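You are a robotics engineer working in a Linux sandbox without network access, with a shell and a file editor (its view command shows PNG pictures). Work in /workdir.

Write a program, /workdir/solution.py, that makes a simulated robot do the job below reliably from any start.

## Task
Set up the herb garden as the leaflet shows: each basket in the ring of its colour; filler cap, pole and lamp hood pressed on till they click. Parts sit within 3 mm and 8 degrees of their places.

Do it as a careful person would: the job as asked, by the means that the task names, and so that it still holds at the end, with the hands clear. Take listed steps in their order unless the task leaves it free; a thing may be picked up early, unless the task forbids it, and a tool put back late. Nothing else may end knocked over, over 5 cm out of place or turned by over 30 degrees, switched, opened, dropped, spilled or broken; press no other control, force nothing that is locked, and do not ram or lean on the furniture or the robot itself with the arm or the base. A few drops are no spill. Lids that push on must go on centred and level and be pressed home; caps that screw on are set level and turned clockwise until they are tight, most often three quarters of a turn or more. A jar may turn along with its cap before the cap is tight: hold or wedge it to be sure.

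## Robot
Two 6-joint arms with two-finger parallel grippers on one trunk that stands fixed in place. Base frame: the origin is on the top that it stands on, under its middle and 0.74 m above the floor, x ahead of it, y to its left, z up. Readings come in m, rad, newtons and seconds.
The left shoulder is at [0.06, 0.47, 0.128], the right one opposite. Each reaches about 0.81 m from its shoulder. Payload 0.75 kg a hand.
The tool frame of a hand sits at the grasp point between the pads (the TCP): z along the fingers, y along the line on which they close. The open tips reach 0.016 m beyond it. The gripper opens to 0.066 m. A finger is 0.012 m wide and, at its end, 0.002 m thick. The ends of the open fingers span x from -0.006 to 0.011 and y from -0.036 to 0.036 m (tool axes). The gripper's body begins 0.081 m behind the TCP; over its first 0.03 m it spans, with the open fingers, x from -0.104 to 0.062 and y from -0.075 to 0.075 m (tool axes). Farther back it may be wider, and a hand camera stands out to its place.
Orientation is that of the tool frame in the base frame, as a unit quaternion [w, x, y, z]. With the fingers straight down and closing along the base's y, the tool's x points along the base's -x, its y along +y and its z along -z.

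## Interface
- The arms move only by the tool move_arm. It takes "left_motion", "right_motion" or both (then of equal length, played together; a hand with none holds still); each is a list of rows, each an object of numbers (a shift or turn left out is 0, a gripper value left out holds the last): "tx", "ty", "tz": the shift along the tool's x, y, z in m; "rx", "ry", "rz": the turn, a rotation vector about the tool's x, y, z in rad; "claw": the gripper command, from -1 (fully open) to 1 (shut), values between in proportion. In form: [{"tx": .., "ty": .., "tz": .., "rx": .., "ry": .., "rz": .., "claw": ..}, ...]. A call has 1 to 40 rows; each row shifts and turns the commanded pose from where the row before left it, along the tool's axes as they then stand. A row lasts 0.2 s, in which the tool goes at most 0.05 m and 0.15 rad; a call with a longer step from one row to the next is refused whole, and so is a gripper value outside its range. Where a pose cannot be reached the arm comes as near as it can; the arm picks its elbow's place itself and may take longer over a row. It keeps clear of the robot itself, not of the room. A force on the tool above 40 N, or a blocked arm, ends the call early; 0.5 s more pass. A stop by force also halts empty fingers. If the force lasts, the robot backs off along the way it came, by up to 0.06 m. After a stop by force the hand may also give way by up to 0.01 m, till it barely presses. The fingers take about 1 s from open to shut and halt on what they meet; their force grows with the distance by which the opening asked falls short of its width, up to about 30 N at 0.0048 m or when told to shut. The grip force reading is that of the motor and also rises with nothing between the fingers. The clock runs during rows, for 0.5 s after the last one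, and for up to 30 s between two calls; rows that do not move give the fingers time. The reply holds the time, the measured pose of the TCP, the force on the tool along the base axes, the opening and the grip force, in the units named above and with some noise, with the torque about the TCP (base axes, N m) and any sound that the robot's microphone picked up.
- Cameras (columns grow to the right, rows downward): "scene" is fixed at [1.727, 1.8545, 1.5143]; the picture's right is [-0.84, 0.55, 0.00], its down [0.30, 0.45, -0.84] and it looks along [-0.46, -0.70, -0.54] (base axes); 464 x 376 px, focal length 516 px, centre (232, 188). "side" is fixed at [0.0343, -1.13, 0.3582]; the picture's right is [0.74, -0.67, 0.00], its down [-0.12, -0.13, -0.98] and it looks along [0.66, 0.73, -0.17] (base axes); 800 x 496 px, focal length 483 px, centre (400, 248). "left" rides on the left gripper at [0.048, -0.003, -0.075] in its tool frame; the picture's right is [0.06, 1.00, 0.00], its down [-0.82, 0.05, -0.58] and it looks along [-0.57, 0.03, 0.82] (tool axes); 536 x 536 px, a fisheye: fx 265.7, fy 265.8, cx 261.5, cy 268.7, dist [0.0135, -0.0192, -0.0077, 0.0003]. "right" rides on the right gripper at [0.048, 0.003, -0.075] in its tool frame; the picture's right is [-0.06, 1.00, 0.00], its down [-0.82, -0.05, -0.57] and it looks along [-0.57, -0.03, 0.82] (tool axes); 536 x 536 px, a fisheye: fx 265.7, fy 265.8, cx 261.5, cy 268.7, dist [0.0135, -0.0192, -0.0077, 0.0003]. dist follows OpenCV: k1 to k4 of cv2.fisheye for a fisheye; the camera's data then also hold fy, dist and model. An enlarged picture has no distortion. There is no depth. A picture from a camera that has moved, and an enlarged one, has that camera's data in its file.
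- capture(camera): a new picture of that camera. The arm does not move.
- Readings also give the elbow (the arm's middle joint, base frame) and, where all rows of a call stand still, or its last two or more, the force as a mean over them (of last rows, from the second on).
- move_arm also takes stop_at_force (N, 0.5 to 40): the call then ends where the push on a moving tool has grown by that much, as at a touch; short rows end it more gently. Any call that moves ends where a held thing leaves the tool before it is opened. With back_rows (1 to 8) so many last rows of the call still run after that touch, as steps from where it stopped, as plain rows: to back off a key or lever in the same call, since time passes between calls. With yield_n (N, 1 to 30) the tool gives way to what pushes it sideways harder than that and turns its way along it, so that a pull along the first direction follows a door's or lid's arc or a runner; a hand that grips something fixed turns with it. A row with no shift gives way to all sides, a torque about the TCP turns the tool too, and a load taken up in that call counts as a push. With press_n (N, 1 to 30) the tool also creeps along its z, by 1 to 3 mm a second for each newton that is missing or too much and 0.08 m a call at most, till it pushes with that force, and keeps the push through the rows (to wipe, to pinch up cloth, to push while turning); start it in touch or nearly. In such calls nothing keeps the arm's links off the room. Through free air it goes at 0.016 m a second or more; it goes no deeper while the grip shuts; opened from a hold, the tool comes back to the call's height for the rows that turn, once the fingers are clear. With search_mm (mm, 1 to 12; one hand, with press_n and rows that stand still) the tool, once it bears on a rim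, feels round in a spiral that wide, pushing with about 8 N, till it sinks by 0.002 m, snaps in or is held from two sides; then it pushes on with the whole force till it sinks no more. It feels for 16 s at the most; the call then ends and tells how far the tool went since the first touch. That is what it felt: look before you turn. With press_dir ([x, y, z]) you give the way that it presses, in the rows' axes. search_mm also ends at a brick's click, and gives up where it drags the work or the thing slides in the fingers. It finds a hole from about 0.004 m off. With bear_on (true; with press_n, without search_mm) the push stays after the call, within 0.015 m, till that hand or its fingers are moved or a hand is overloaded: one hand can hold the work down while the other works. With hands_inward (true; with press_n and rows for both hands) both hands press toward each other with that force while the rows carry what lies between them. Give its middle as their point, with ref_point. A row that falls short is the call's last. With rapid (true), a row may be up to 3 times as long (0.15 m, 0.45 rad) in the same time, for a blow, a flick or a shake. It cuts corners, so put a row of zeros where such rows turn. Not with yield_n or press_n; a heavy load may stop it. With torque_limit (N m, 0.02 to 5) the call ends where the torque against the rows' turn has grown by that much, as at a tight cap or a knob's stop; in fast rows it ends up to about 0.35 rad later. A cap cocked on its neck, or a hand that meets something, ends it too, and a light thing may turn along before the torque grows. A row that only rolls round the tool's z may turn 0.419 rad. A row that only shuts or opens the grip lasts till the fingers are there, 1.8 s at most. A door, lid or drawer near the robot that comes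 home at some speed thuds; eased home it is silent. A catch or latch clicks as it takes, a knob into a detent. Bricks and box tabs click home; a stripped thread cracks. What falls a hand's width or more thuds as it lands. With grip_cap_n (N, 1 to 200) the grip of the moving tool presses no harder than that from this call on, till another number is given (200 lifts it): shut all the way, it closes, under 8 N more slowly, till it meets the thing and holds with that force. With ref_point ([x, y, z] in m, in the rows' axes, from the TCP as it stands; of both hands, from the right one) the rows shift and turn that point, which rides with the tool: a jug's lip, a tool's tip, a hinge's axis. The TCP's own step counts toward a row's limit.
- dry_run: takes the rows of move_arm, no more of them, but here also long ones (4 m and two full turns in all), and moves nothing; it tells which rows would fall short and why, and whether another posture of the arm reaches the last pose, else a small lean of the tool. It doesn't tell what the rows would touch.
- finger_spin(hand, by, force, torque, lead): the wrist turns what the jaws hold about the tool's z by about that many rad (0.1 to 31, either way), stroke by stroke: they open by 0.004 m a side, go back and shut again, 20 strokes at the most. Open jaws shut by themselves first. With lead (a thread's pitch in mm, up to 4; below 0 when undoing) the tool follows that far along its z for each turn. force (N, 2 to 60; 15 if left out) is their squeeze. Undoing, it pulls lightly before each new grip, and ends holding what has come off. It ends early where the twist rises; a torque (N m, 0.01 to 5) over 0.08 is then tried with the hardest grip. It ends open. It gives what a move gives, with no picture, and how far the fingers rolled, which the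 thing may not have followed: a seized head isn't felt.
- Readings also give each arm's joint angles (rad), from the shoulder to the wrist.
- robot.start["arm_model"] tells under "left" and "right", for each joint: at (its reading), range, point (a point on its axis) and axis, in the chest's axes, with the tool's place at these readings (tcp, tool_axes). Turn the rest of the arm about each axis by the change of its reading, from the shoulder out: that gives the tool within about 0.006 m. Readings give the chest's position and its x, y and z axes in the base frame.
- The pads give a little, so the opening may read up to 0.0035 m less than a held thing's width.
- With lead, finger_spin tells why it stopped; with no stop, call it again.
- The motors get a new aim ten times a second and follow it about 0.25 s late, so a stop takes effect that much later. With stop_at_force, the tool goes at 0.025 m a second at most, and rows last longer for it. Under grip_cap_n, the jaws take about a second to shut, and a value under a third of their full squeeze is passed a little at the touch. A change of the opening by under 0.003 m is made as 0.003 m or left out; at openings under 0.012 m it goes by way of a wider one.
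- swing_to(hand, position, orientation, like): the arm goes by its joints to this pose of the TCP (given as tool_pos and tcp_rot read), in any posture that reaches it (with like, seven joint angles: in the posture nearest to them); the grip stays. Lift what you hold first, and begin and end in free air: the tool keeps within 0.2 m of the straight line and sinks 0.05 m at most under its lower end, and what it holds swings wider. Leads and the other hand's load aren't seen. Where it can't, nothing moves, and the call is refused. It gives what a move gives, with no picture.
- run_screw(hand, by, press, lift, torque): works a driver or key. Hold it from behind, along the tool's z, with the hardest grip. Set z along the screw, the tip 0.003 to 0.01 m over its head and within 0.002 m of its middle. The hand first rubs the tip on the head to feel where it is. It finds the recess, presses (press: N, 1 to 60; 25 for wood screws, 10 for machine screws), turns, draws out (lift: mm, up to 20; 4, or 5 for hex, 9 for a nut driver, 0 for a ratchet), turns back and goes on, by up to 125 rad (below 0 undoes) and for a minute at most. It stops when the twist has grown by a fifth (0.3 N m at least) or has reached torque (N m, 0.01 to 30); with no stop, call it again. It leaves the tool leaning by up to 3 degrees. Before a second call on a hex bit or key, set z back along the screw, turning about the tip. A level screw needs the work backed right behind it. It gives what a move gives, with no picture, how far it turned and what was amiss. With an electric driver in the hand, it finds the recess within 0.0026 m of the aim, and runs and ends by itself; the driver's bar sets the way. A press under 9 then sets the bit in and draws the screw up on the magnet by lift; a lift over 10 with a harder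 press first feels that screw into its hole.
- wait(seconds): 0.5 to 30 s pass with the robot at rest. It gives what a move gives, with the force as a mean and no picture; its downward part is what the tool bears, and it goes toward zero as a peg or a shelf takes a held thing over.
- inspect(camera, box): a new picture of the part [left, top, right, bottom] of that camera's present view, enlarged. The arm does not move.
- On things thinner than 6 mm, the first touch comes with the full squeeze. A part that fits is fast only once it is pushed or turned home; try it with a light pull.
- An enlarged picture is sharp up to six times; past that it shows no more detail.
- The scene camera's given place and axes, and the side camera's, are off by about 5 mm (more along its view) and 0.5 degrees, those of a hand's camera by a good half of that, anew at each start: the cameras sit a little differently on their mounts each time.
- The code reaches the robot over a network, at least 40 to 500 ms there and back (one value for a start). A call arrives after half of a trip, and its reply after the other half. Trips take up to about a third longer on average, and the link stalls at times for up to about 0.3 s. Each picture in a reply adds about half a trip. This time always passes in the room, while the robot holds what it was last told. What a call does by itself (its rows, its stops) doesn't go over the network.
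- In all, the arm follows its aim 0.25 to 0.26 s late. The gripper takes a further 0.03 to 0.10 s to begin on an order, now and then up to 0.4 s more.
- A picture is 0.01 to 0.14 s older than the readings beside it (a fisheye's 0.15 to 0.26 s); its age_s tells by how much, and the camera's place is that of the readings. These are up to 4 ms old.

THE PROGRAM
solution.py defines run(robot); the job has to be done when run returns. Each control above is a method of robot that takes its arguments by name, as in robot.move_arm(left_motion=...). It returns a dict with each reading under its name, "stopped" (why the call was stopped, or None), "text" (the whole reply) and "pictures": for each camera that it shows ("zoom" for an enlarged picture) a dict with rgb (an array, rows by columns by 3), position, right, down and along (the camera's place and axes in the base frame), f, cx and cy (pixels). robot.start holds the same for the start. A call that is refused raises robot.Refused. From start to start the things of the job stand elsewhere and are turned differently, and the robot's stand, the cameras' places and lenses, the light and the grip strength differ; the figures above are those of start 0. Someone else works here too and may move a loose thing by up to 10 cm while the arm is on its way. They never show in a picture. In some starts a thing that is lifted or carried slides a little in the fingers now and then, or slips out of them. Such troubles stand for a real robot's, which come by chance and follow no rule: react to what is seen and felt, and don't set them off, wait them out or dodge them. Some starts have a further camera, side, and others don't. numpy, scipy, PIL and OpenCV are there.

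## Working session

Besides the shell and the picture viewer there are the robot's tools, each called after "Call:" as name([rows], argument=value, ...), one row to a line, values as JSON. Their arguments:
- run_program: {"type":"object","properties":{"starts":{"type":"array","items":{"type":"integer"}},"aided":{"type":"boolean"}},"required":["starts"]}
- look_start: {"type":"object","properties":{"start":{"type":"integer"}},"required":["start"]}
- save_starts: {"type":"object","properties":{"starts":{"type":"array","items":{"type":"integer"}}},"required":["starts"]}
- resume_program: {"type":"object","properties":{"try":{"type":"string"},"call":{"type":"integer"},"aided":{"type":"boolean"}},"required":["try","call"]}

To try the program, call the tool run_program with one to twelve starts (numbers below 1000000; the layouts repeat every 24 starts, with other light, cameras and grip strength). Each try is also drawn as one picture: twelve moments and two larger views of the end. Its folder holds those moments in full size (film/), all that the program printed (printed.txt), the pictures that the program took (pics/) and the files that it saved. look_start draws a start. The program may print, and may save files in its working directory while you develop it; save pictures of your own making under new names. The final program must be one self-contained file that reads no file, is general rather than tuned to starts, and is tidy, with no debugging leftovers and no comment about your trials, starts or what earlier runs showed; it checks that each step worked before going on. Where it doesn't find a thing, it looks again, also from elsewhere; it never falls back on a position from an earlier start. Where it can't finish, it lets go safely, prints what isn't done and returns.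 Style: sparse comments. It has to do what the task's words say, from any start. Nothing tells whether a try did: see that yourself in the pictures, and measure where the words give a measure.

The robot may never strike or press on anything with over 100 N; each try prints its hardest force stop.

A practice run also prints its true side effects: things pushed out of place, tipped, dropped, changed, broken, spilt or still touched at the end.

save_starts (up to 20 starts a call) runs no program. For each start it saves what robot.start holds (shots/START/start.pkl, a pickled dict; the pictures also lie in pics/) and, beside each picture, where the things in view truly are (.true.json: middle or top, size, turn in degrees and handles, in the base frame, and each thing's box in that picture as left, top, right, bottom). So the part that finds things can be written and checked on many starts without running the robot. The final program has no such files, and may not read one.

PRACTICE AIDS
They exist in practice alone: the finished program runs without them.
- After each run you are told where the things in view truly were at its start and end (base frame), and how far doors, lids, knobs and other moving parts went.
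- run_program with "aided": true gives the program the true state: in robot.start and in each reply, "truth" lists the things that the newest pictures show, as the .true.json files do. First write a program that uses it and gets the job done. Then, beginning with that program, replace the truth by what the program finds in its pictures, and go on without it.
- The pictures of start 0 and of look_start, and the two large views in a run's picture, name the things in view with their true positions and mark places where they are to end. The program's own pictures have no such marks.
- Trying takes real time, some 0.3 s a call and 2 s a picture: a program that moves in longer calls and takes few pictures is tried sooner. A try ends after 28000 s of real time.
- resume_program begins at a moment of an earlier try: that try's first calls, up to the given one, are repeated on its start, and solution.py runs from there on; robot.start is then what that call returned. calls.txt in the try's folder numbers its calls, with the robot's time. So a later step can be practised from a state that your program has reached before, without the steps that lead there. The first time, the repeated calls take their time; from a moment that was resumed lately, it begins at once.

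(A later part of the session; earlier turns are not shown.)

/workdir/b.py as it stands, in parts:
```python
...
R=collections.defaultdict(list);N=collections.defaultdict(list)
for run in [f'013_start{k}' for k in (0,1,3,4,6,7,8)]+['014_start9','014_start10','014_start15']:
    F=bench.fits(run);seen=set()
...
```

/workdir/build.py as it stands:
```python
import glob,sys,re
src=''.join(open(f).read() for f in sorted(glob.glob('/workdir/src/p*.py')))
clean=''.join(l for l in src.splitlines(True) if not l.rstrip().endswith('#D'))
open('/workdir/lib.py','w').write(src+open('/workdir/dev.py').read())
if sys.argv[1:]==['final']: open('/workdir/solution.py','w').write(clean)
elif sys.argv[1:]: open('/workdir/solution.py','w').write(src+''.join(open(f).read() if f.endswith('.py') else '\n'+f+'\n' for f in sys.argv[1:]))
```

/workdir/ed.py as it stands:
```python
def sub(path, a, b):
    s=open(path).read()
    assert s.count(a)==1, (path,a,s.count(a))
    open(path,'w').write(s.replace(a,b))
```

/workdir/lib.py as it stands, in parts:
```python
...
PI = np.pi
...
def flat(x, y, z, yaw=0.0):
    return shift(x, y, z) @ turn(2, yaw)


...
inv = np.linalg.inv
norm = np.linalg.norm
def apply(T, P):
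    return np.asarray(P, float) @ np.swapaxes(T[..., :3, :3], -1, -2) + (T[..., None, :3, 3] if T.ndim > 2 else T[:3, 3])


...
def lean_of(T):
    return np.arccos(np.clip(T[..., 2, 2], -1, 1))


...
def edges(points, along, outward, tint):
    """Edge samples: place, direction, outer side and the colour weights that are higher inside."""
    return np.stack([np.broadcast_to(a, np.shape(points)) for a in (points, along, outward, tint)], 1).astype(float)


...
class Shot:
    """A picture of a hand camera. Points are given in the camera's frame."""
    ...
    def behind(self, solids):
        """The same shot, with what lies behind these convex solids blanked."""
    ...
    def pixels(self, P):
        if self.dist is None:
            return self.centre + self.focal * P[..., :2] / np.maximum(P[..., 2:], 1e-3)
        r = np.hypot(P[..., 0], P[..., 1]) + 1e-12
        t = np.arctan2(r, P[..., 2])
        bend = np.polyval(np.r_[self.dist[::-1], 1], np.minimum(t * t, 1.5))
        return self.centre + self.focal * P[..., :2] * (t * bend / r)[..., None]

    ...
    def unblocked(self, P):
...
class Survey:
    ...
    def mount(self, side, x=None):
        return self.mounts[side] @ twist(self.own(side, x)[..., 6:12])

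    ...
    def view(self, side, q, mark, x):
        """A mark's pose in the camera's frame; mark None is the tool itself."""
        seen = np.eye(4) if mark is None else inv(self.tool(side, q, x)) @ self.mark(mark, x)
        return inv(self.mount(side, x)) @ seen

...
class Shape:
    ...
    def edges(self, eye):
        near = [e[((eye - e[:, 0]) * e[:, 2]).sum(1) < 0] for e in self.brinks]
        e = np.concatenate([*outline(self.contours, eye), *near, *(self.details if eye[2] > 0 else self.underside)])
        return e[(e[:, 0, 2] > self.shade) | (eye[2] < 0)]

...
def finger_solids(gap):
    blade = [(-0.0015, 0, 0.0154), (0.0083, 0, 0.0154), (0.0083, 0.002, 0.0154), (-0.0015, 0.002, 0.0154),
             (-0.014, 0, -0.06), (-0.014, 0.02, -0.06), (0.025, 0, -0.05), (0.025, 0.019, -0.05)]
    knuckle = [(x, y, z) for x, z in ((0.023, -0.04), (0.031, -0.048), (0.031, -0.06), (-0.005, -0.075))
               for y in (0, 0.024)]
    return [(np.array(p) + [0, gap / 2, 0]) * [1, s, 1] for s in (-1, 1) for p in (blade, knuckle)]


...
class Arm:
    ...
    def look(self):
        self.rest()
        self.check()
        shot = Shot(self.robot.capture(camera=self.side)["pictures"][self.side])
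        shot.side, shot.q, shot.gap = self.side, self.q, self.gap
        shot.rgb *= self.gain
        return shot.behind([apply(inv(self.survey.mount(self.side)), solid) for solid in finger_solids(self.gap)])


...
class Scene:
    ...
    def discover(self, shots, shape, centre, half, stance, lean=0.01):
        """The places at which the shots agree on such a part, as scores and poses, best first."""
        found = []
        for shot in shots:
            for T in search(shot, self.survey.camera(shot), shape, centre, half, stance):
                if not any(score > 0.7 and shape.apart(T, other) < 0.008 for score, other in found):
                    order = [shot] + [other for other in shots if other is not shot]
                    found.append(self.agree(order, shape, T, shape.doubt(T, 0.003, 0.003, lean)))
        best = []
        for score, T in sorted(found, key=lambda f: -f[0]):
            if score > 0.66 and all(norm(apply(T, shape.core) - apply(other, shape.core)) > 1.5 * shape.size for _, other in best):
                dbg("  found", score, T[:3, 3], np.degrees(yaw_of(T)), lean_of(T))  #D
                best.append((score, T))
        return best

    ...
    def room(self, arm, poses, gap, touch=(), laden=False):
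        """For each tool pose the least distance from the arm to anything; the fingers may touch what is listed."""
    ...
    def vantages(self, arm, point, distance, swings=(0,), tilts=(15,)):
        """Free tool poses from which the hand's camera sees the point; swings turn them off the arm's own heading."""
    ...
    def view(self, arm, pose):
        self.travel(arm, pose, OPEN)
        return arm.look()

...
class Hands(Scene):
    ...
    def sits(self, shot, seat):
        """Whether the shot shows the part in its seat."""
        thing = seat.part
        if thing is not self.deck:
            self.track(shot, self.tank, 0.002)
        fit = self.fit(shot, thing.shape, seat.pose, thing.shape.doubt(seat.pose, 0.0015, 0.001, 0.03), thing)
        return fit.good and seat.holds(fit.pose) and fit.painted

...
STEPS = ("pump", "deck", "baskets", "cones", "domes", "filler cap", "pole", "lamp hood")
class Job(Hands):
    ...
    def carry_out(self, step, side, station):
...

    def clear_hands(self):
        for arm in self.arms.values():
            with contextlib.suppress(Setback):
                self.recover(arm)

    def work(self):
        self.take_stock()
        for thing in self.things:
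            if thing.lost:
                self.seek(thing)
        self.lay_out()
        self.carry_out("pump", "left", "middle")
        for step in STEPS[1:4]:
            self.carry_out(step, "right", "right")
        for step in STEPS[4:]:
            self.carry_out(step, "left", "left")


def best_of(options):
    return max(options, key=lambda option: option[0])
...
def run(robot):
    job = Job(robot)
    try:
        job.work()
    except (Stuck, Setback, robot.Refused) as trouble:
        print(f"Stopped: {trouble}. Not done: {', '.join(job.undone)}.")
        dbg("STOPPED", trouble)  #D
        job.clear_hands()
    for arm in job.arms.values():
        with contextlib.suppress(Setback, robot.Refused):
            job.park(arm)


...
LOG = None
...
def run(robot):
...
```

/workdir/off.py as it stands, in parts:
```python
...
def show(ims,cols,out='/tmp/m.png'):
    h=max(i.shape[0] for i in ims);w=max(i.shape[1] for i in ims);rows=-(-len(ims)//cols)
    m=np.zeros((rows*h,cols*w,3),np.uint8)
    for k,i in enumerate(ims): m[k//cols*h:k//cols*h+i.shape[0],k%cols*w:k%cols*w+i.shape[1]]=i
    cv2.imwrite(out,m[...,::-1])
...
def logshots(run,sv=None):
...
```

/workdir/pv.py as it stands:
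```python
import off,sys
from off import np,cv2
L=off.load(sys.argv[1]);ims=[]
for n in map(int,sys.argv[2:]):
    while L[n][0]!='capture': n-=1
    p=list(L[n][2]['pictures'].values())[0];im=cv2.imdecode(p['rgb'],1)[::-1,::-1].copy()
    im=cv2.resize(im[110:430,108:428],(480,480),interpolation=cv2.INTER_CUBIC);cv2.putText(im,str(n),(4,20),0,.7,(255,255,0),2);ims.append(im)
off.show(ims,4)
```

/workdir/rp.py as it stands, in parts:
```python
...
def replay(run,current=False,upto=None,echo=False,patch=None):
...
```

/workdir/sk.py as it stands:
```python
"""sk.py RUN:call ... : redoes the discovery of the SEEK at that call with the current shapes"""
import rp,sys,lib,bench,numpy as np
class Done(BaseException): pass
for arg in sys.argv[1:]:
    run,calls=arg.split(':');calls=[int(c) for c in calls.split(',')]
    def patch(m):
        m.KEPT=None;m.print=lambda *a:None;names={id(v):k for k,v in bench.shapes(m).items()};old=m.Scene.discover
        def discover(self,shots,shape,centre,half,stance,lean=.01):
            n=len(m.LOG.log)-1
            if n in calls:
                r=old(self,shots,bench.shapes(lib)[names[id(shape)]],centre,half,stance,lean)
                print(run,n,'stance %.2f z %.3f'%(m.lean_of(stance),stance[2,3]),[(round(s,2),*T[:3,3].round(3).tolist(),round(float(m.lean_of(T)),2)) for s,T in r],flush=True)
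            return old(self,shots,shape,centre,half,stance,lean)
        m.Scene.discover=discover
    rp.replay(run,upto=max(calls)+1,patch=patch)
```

View /tmp/m.png

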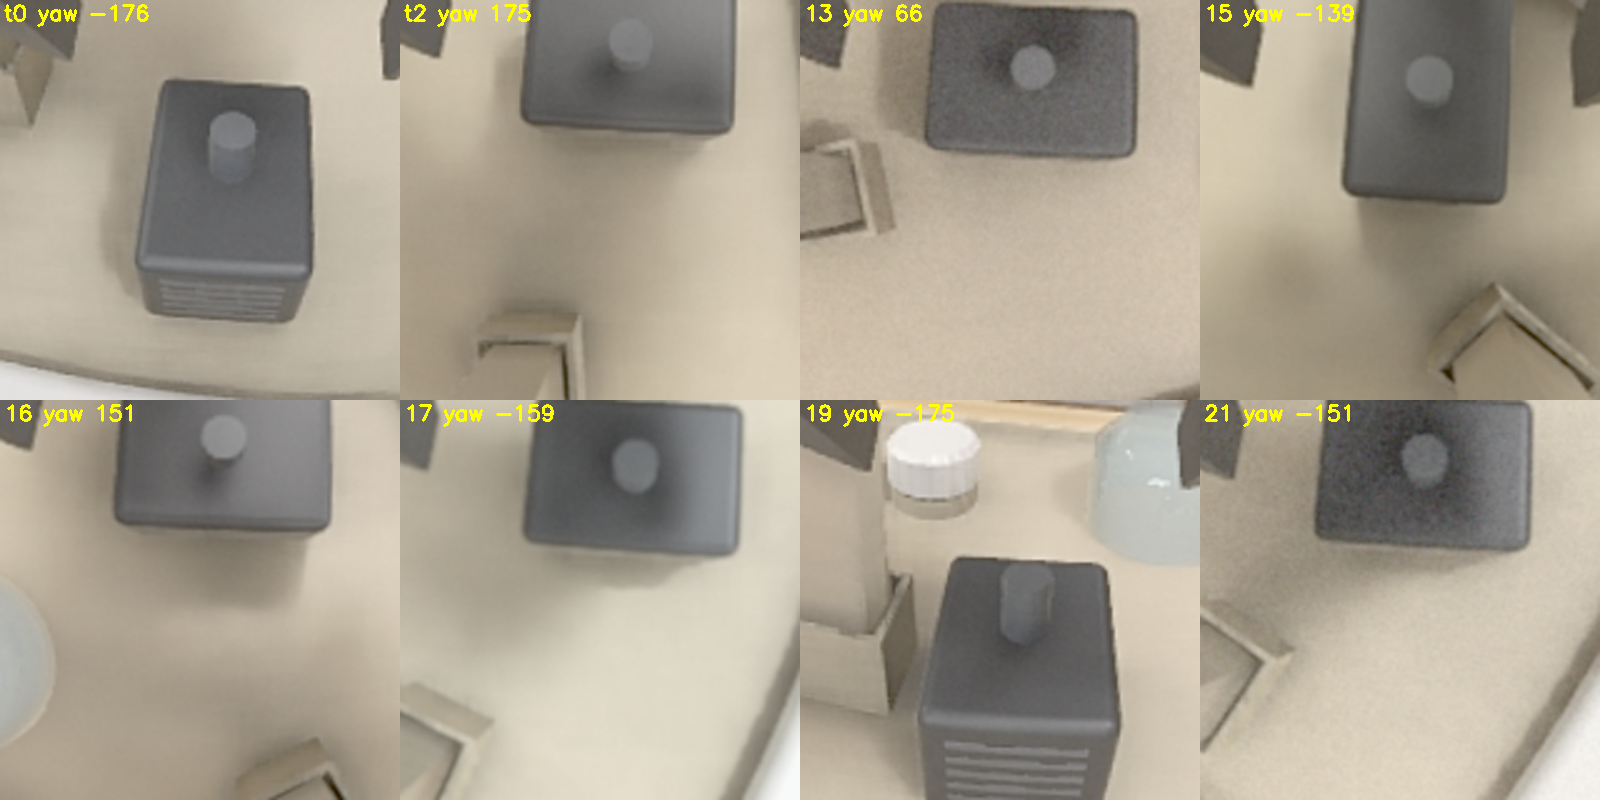

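```bash
cd /workdir && export OMP_NUM_THREADS=1; cat > a.py <<'E'
import off,glob,re,sys
from off import np,cv2
from lib import *
ims=[]
for run in('014_start9','016_start25','016_start24'):
    sv,S=off.logshots(run);k=0
    for s in S:
        if s.side!='left' or s.n>100: continue
        t=[t for t in s.truth or [] if 'pump' in t['name']]
        if not t: continue
        t=t[0];T=flat(*t['centre'],np.radians(t['yaw']));eye=apply(inv(T),s.read[:3,3])
        if abs(eye[0])<.45*abs(eye[2]) or norm(eye)>.33 or k>=4: continue
        u,v=s.pixels(apply(inv(s.read),T[:3,3])).astype(int);w=int(14/norm(eye))
        if min(u,v)<w or max(u,v)>536-w: continue
        im=cv2.resize((255*(s.rgb[v-w:v+w,u-w:u+w][::-1,::-1]/255.)**.5).astype(np.uint8),(360,360),interpolation=cv2.INTER_CUBIC)
        cv2.putText(im,'%s sees %sx'%(run[-2:],'+' if eye[0]>0 else '-'),(4,20),0,.7,(255,0,0),2);ims.append(im);k+=1
off.show(ims,4)
E
python3 a.py
```

```text
(no output)
```

View /tmp/m.png

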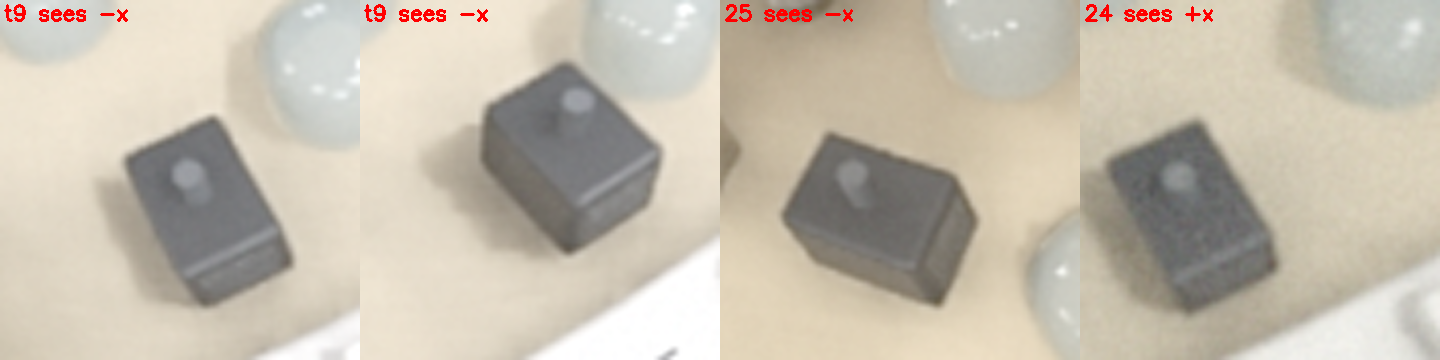

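```bash
cd /workdir && export OMP_NUM_THREADS=1; ls runs/016_start27/film; ls runs/016_start27/pics | wc -l; ls runs/016_start27/pics | tail -3; tail -5 runs/016_start27/calls.txt | cut -c1-250; grep -c -i snap runs/016_start27/calls.txt; cat > a.py <<'E'
import glob
from off import np,cv2,show
ims=[cv2.resize(cv2.imread(f)[600:,:,::-1],(960,300),interpolation=cv2.INTER_AREA) for f in sorted(glob.glob('runs/016_start*/film.png'))]
show(ims,2)
E
python3 a.py
```

```text
00_0s.png
01_37s.png
02_99s.png
03_157s.png
04_223s.png
05_310s.png
06_430s.png
07_593s.png
08_778s.png
09_958s.png
10_1119s.png
11_1256s.png
426
996_left.png
999_left.json
999_left.png
1036 1249.4 s swing_to
1037 1250.8 s move_arm
1038 1252.7 s move_arm
1039 1253.5 s swing_to
1040 1256.2 s move_arm
0
```

View /tmp/m.png

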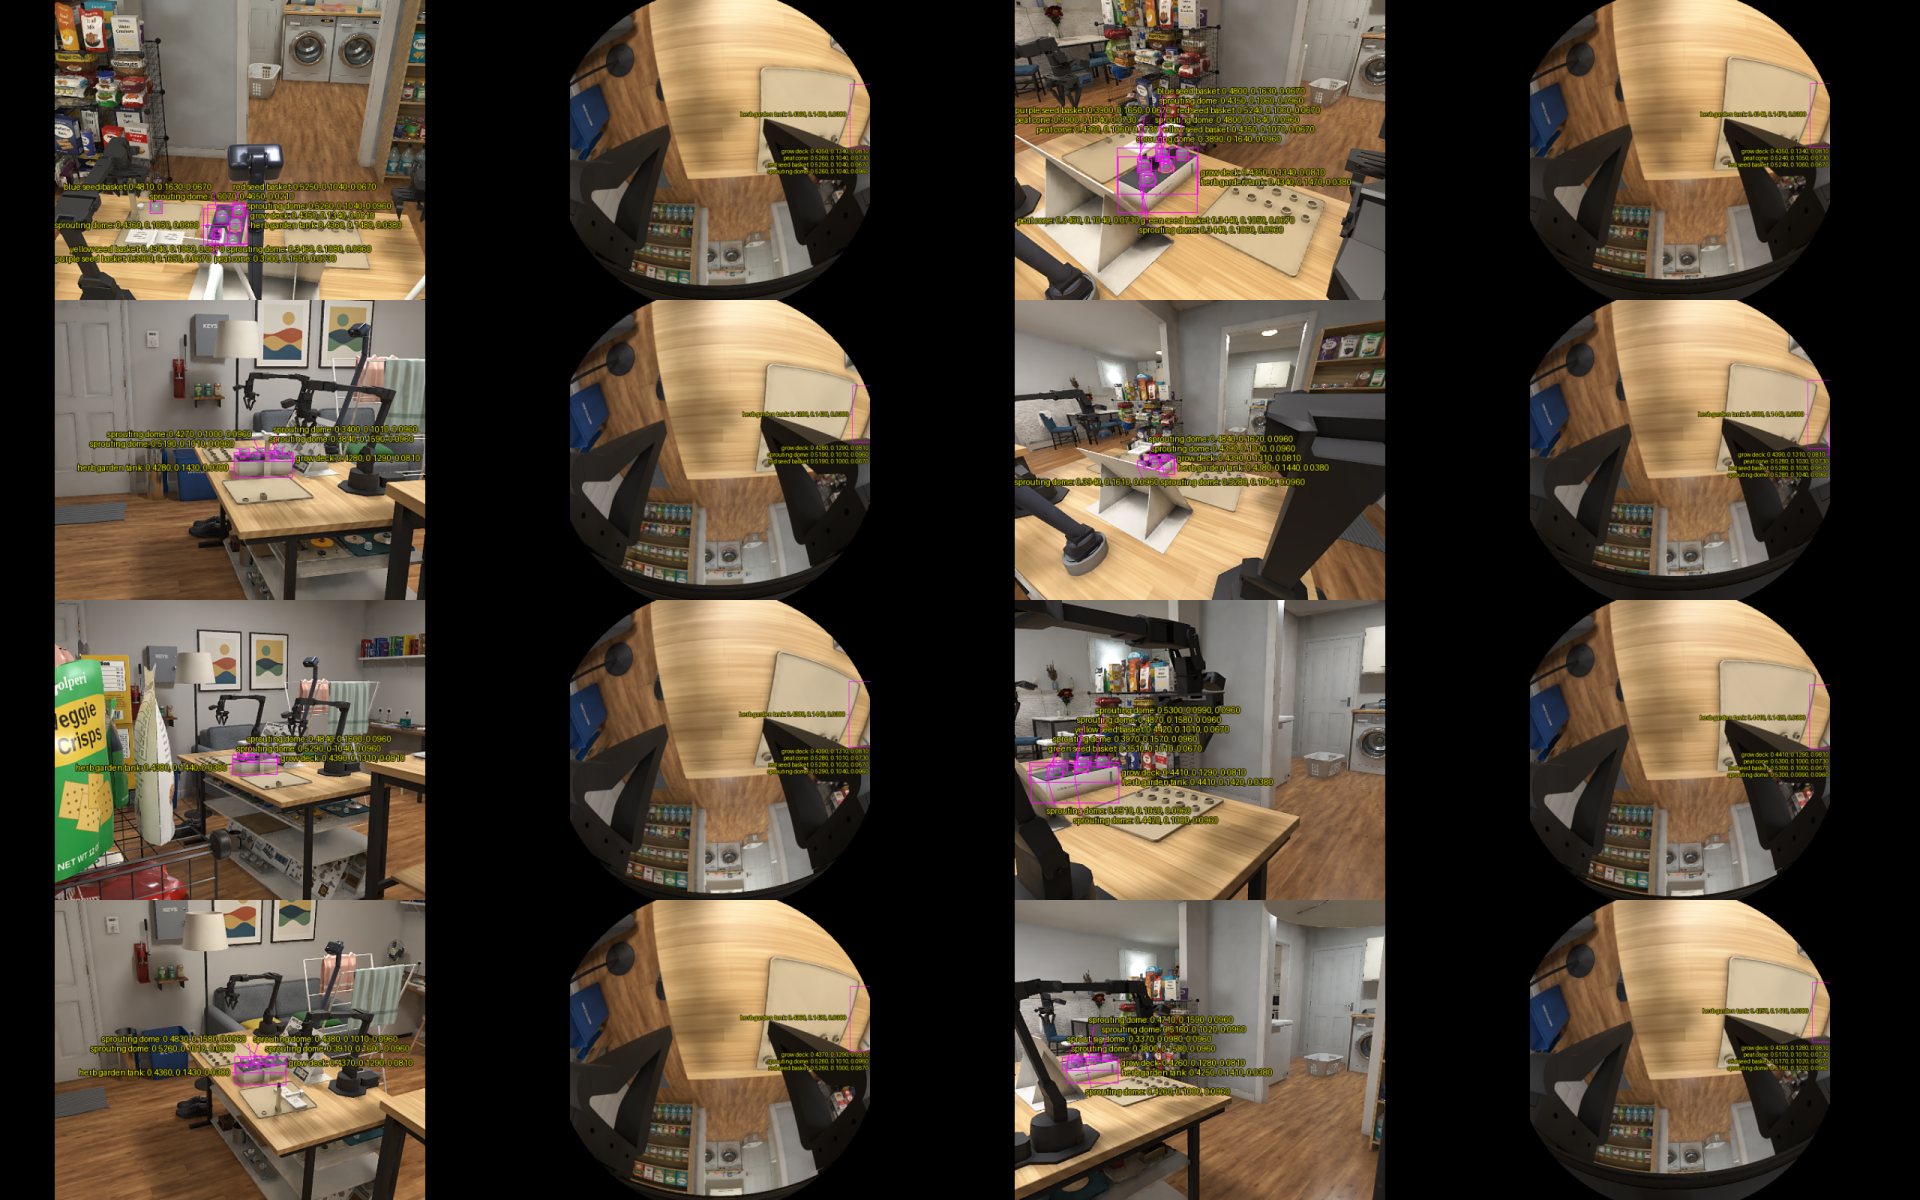

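```bash
cd /workdir && export OMP_NUM_THREADS=1; cat > a.py <<'E'
from ed import sub
sub('src/p5_scene.py','''            if score > 0.66 and all(norm(apply(T, shape.core) - apply(other, shape.core)) > 1.5 * shape.size for _, other in best):
''','''            core = apply(T, shape.core)
            sunk = core[2] < apply(stance, shape.core)[2] - 0.007
            if score > 0.66 and not sunk and all(norm(core - apply(other, shape.core)) > 1.5 * shape.size for _, other in best):
''')
sub('src/p7_job.py','''    def clear_hands(self):''','''    def last_look(self, arm):
        """Checks the parts that have clicked; they are not pulled off again."""
        doubtful = list(STEPS[5:])
        for pose in self.vantages(arm, self.pole.centre, 0.26, (-0.6, 0, -1.0), (35, 25)):
            if doubtful:
                shot = self.view(arm, pose)
                doubtful = [step for step in doubtful if not self.sits(shot, self.seats[step][0])]
        for step in doubtful:
            print(f"The {step} has clicked, but the camera cannot confirm that it sits right.")

    def clear_hands(self):''')
sub('src/p7_job.py','''            self.carry_out(step, "left", "left")
''','''            self.carry_out(step, "left", "left")
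        self.last_look(self.arms["left"])
        print("The herb garden is set up; filler cap, pole and lamp hood have clicked.")
''')
sub('src/p7_job.py',"""Not done: {', '.join(job.undone)}.""","""Not done: {', '.join(job.undone) or 'the last check'}.""")
E
python3 a.py && python3 build.py && cat > b2.py <<'E'
import rp,lib,numpy as np
from lib import *
def patch(m): m.KEPT=None;m.print=lambda *a:None
m,job=rp.replay('016_start27',patch=patch)
arm=job.arms['left']
for T in job.vantages(arm,job.pole.centre,.26,(-.6,0,-1.),(35,25)):
    C=T@job.survey.mount('left')
    print(T[:3,3],np.degrees(PI-lean_of(T)),'cam',C[:3,3],job.room(arm,T[None],.066))
    s=Shot(m.LOG.start['pictures']['left']);s=s.behind([apply(inv(job.survey.mount('left')),f) for f in finger_solids(.066)])
    for k in STEPS[5:]:
        t=job.seats[k][0].part;G=inv(C)@t.pose;e=t.shape.edges(inv(G)[:3,3])
        s.blockers=[(inv(o.pose)@C,x) for o in job.things if o is not t for x in o.shape.hulls]
        print('   ',k,s.unblocked(apply(G,e[:,0])).mean().round(2))
E
python3 b2.py
```

```text
[0.4019 0.3112 0.2552] 35.000000000000014 cam [0.3697 0.3866 0.2893] [0.03]
    filler cap 1.0
    pole 0.55
    lamp hood 0.72
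[0.3498 0.2729 0.2552] 35.000000000000014 cam [0.2806 0.3169 0.2893] [0.03]
    filler cap 0.62
    pole 0.56
    lamp hood 0.67
[0.4451 0.3171 0.2552] 35.000000000000014 cam [0.4447 0.3991 0.2893] [0.03]
    filler cap 1.0
    pole 0.58
    lamp hood 0.88
```

```bash
cd /workdir && python3 build.py dev.py && cp solution.py old/017.py
```

```text
(no output)
```

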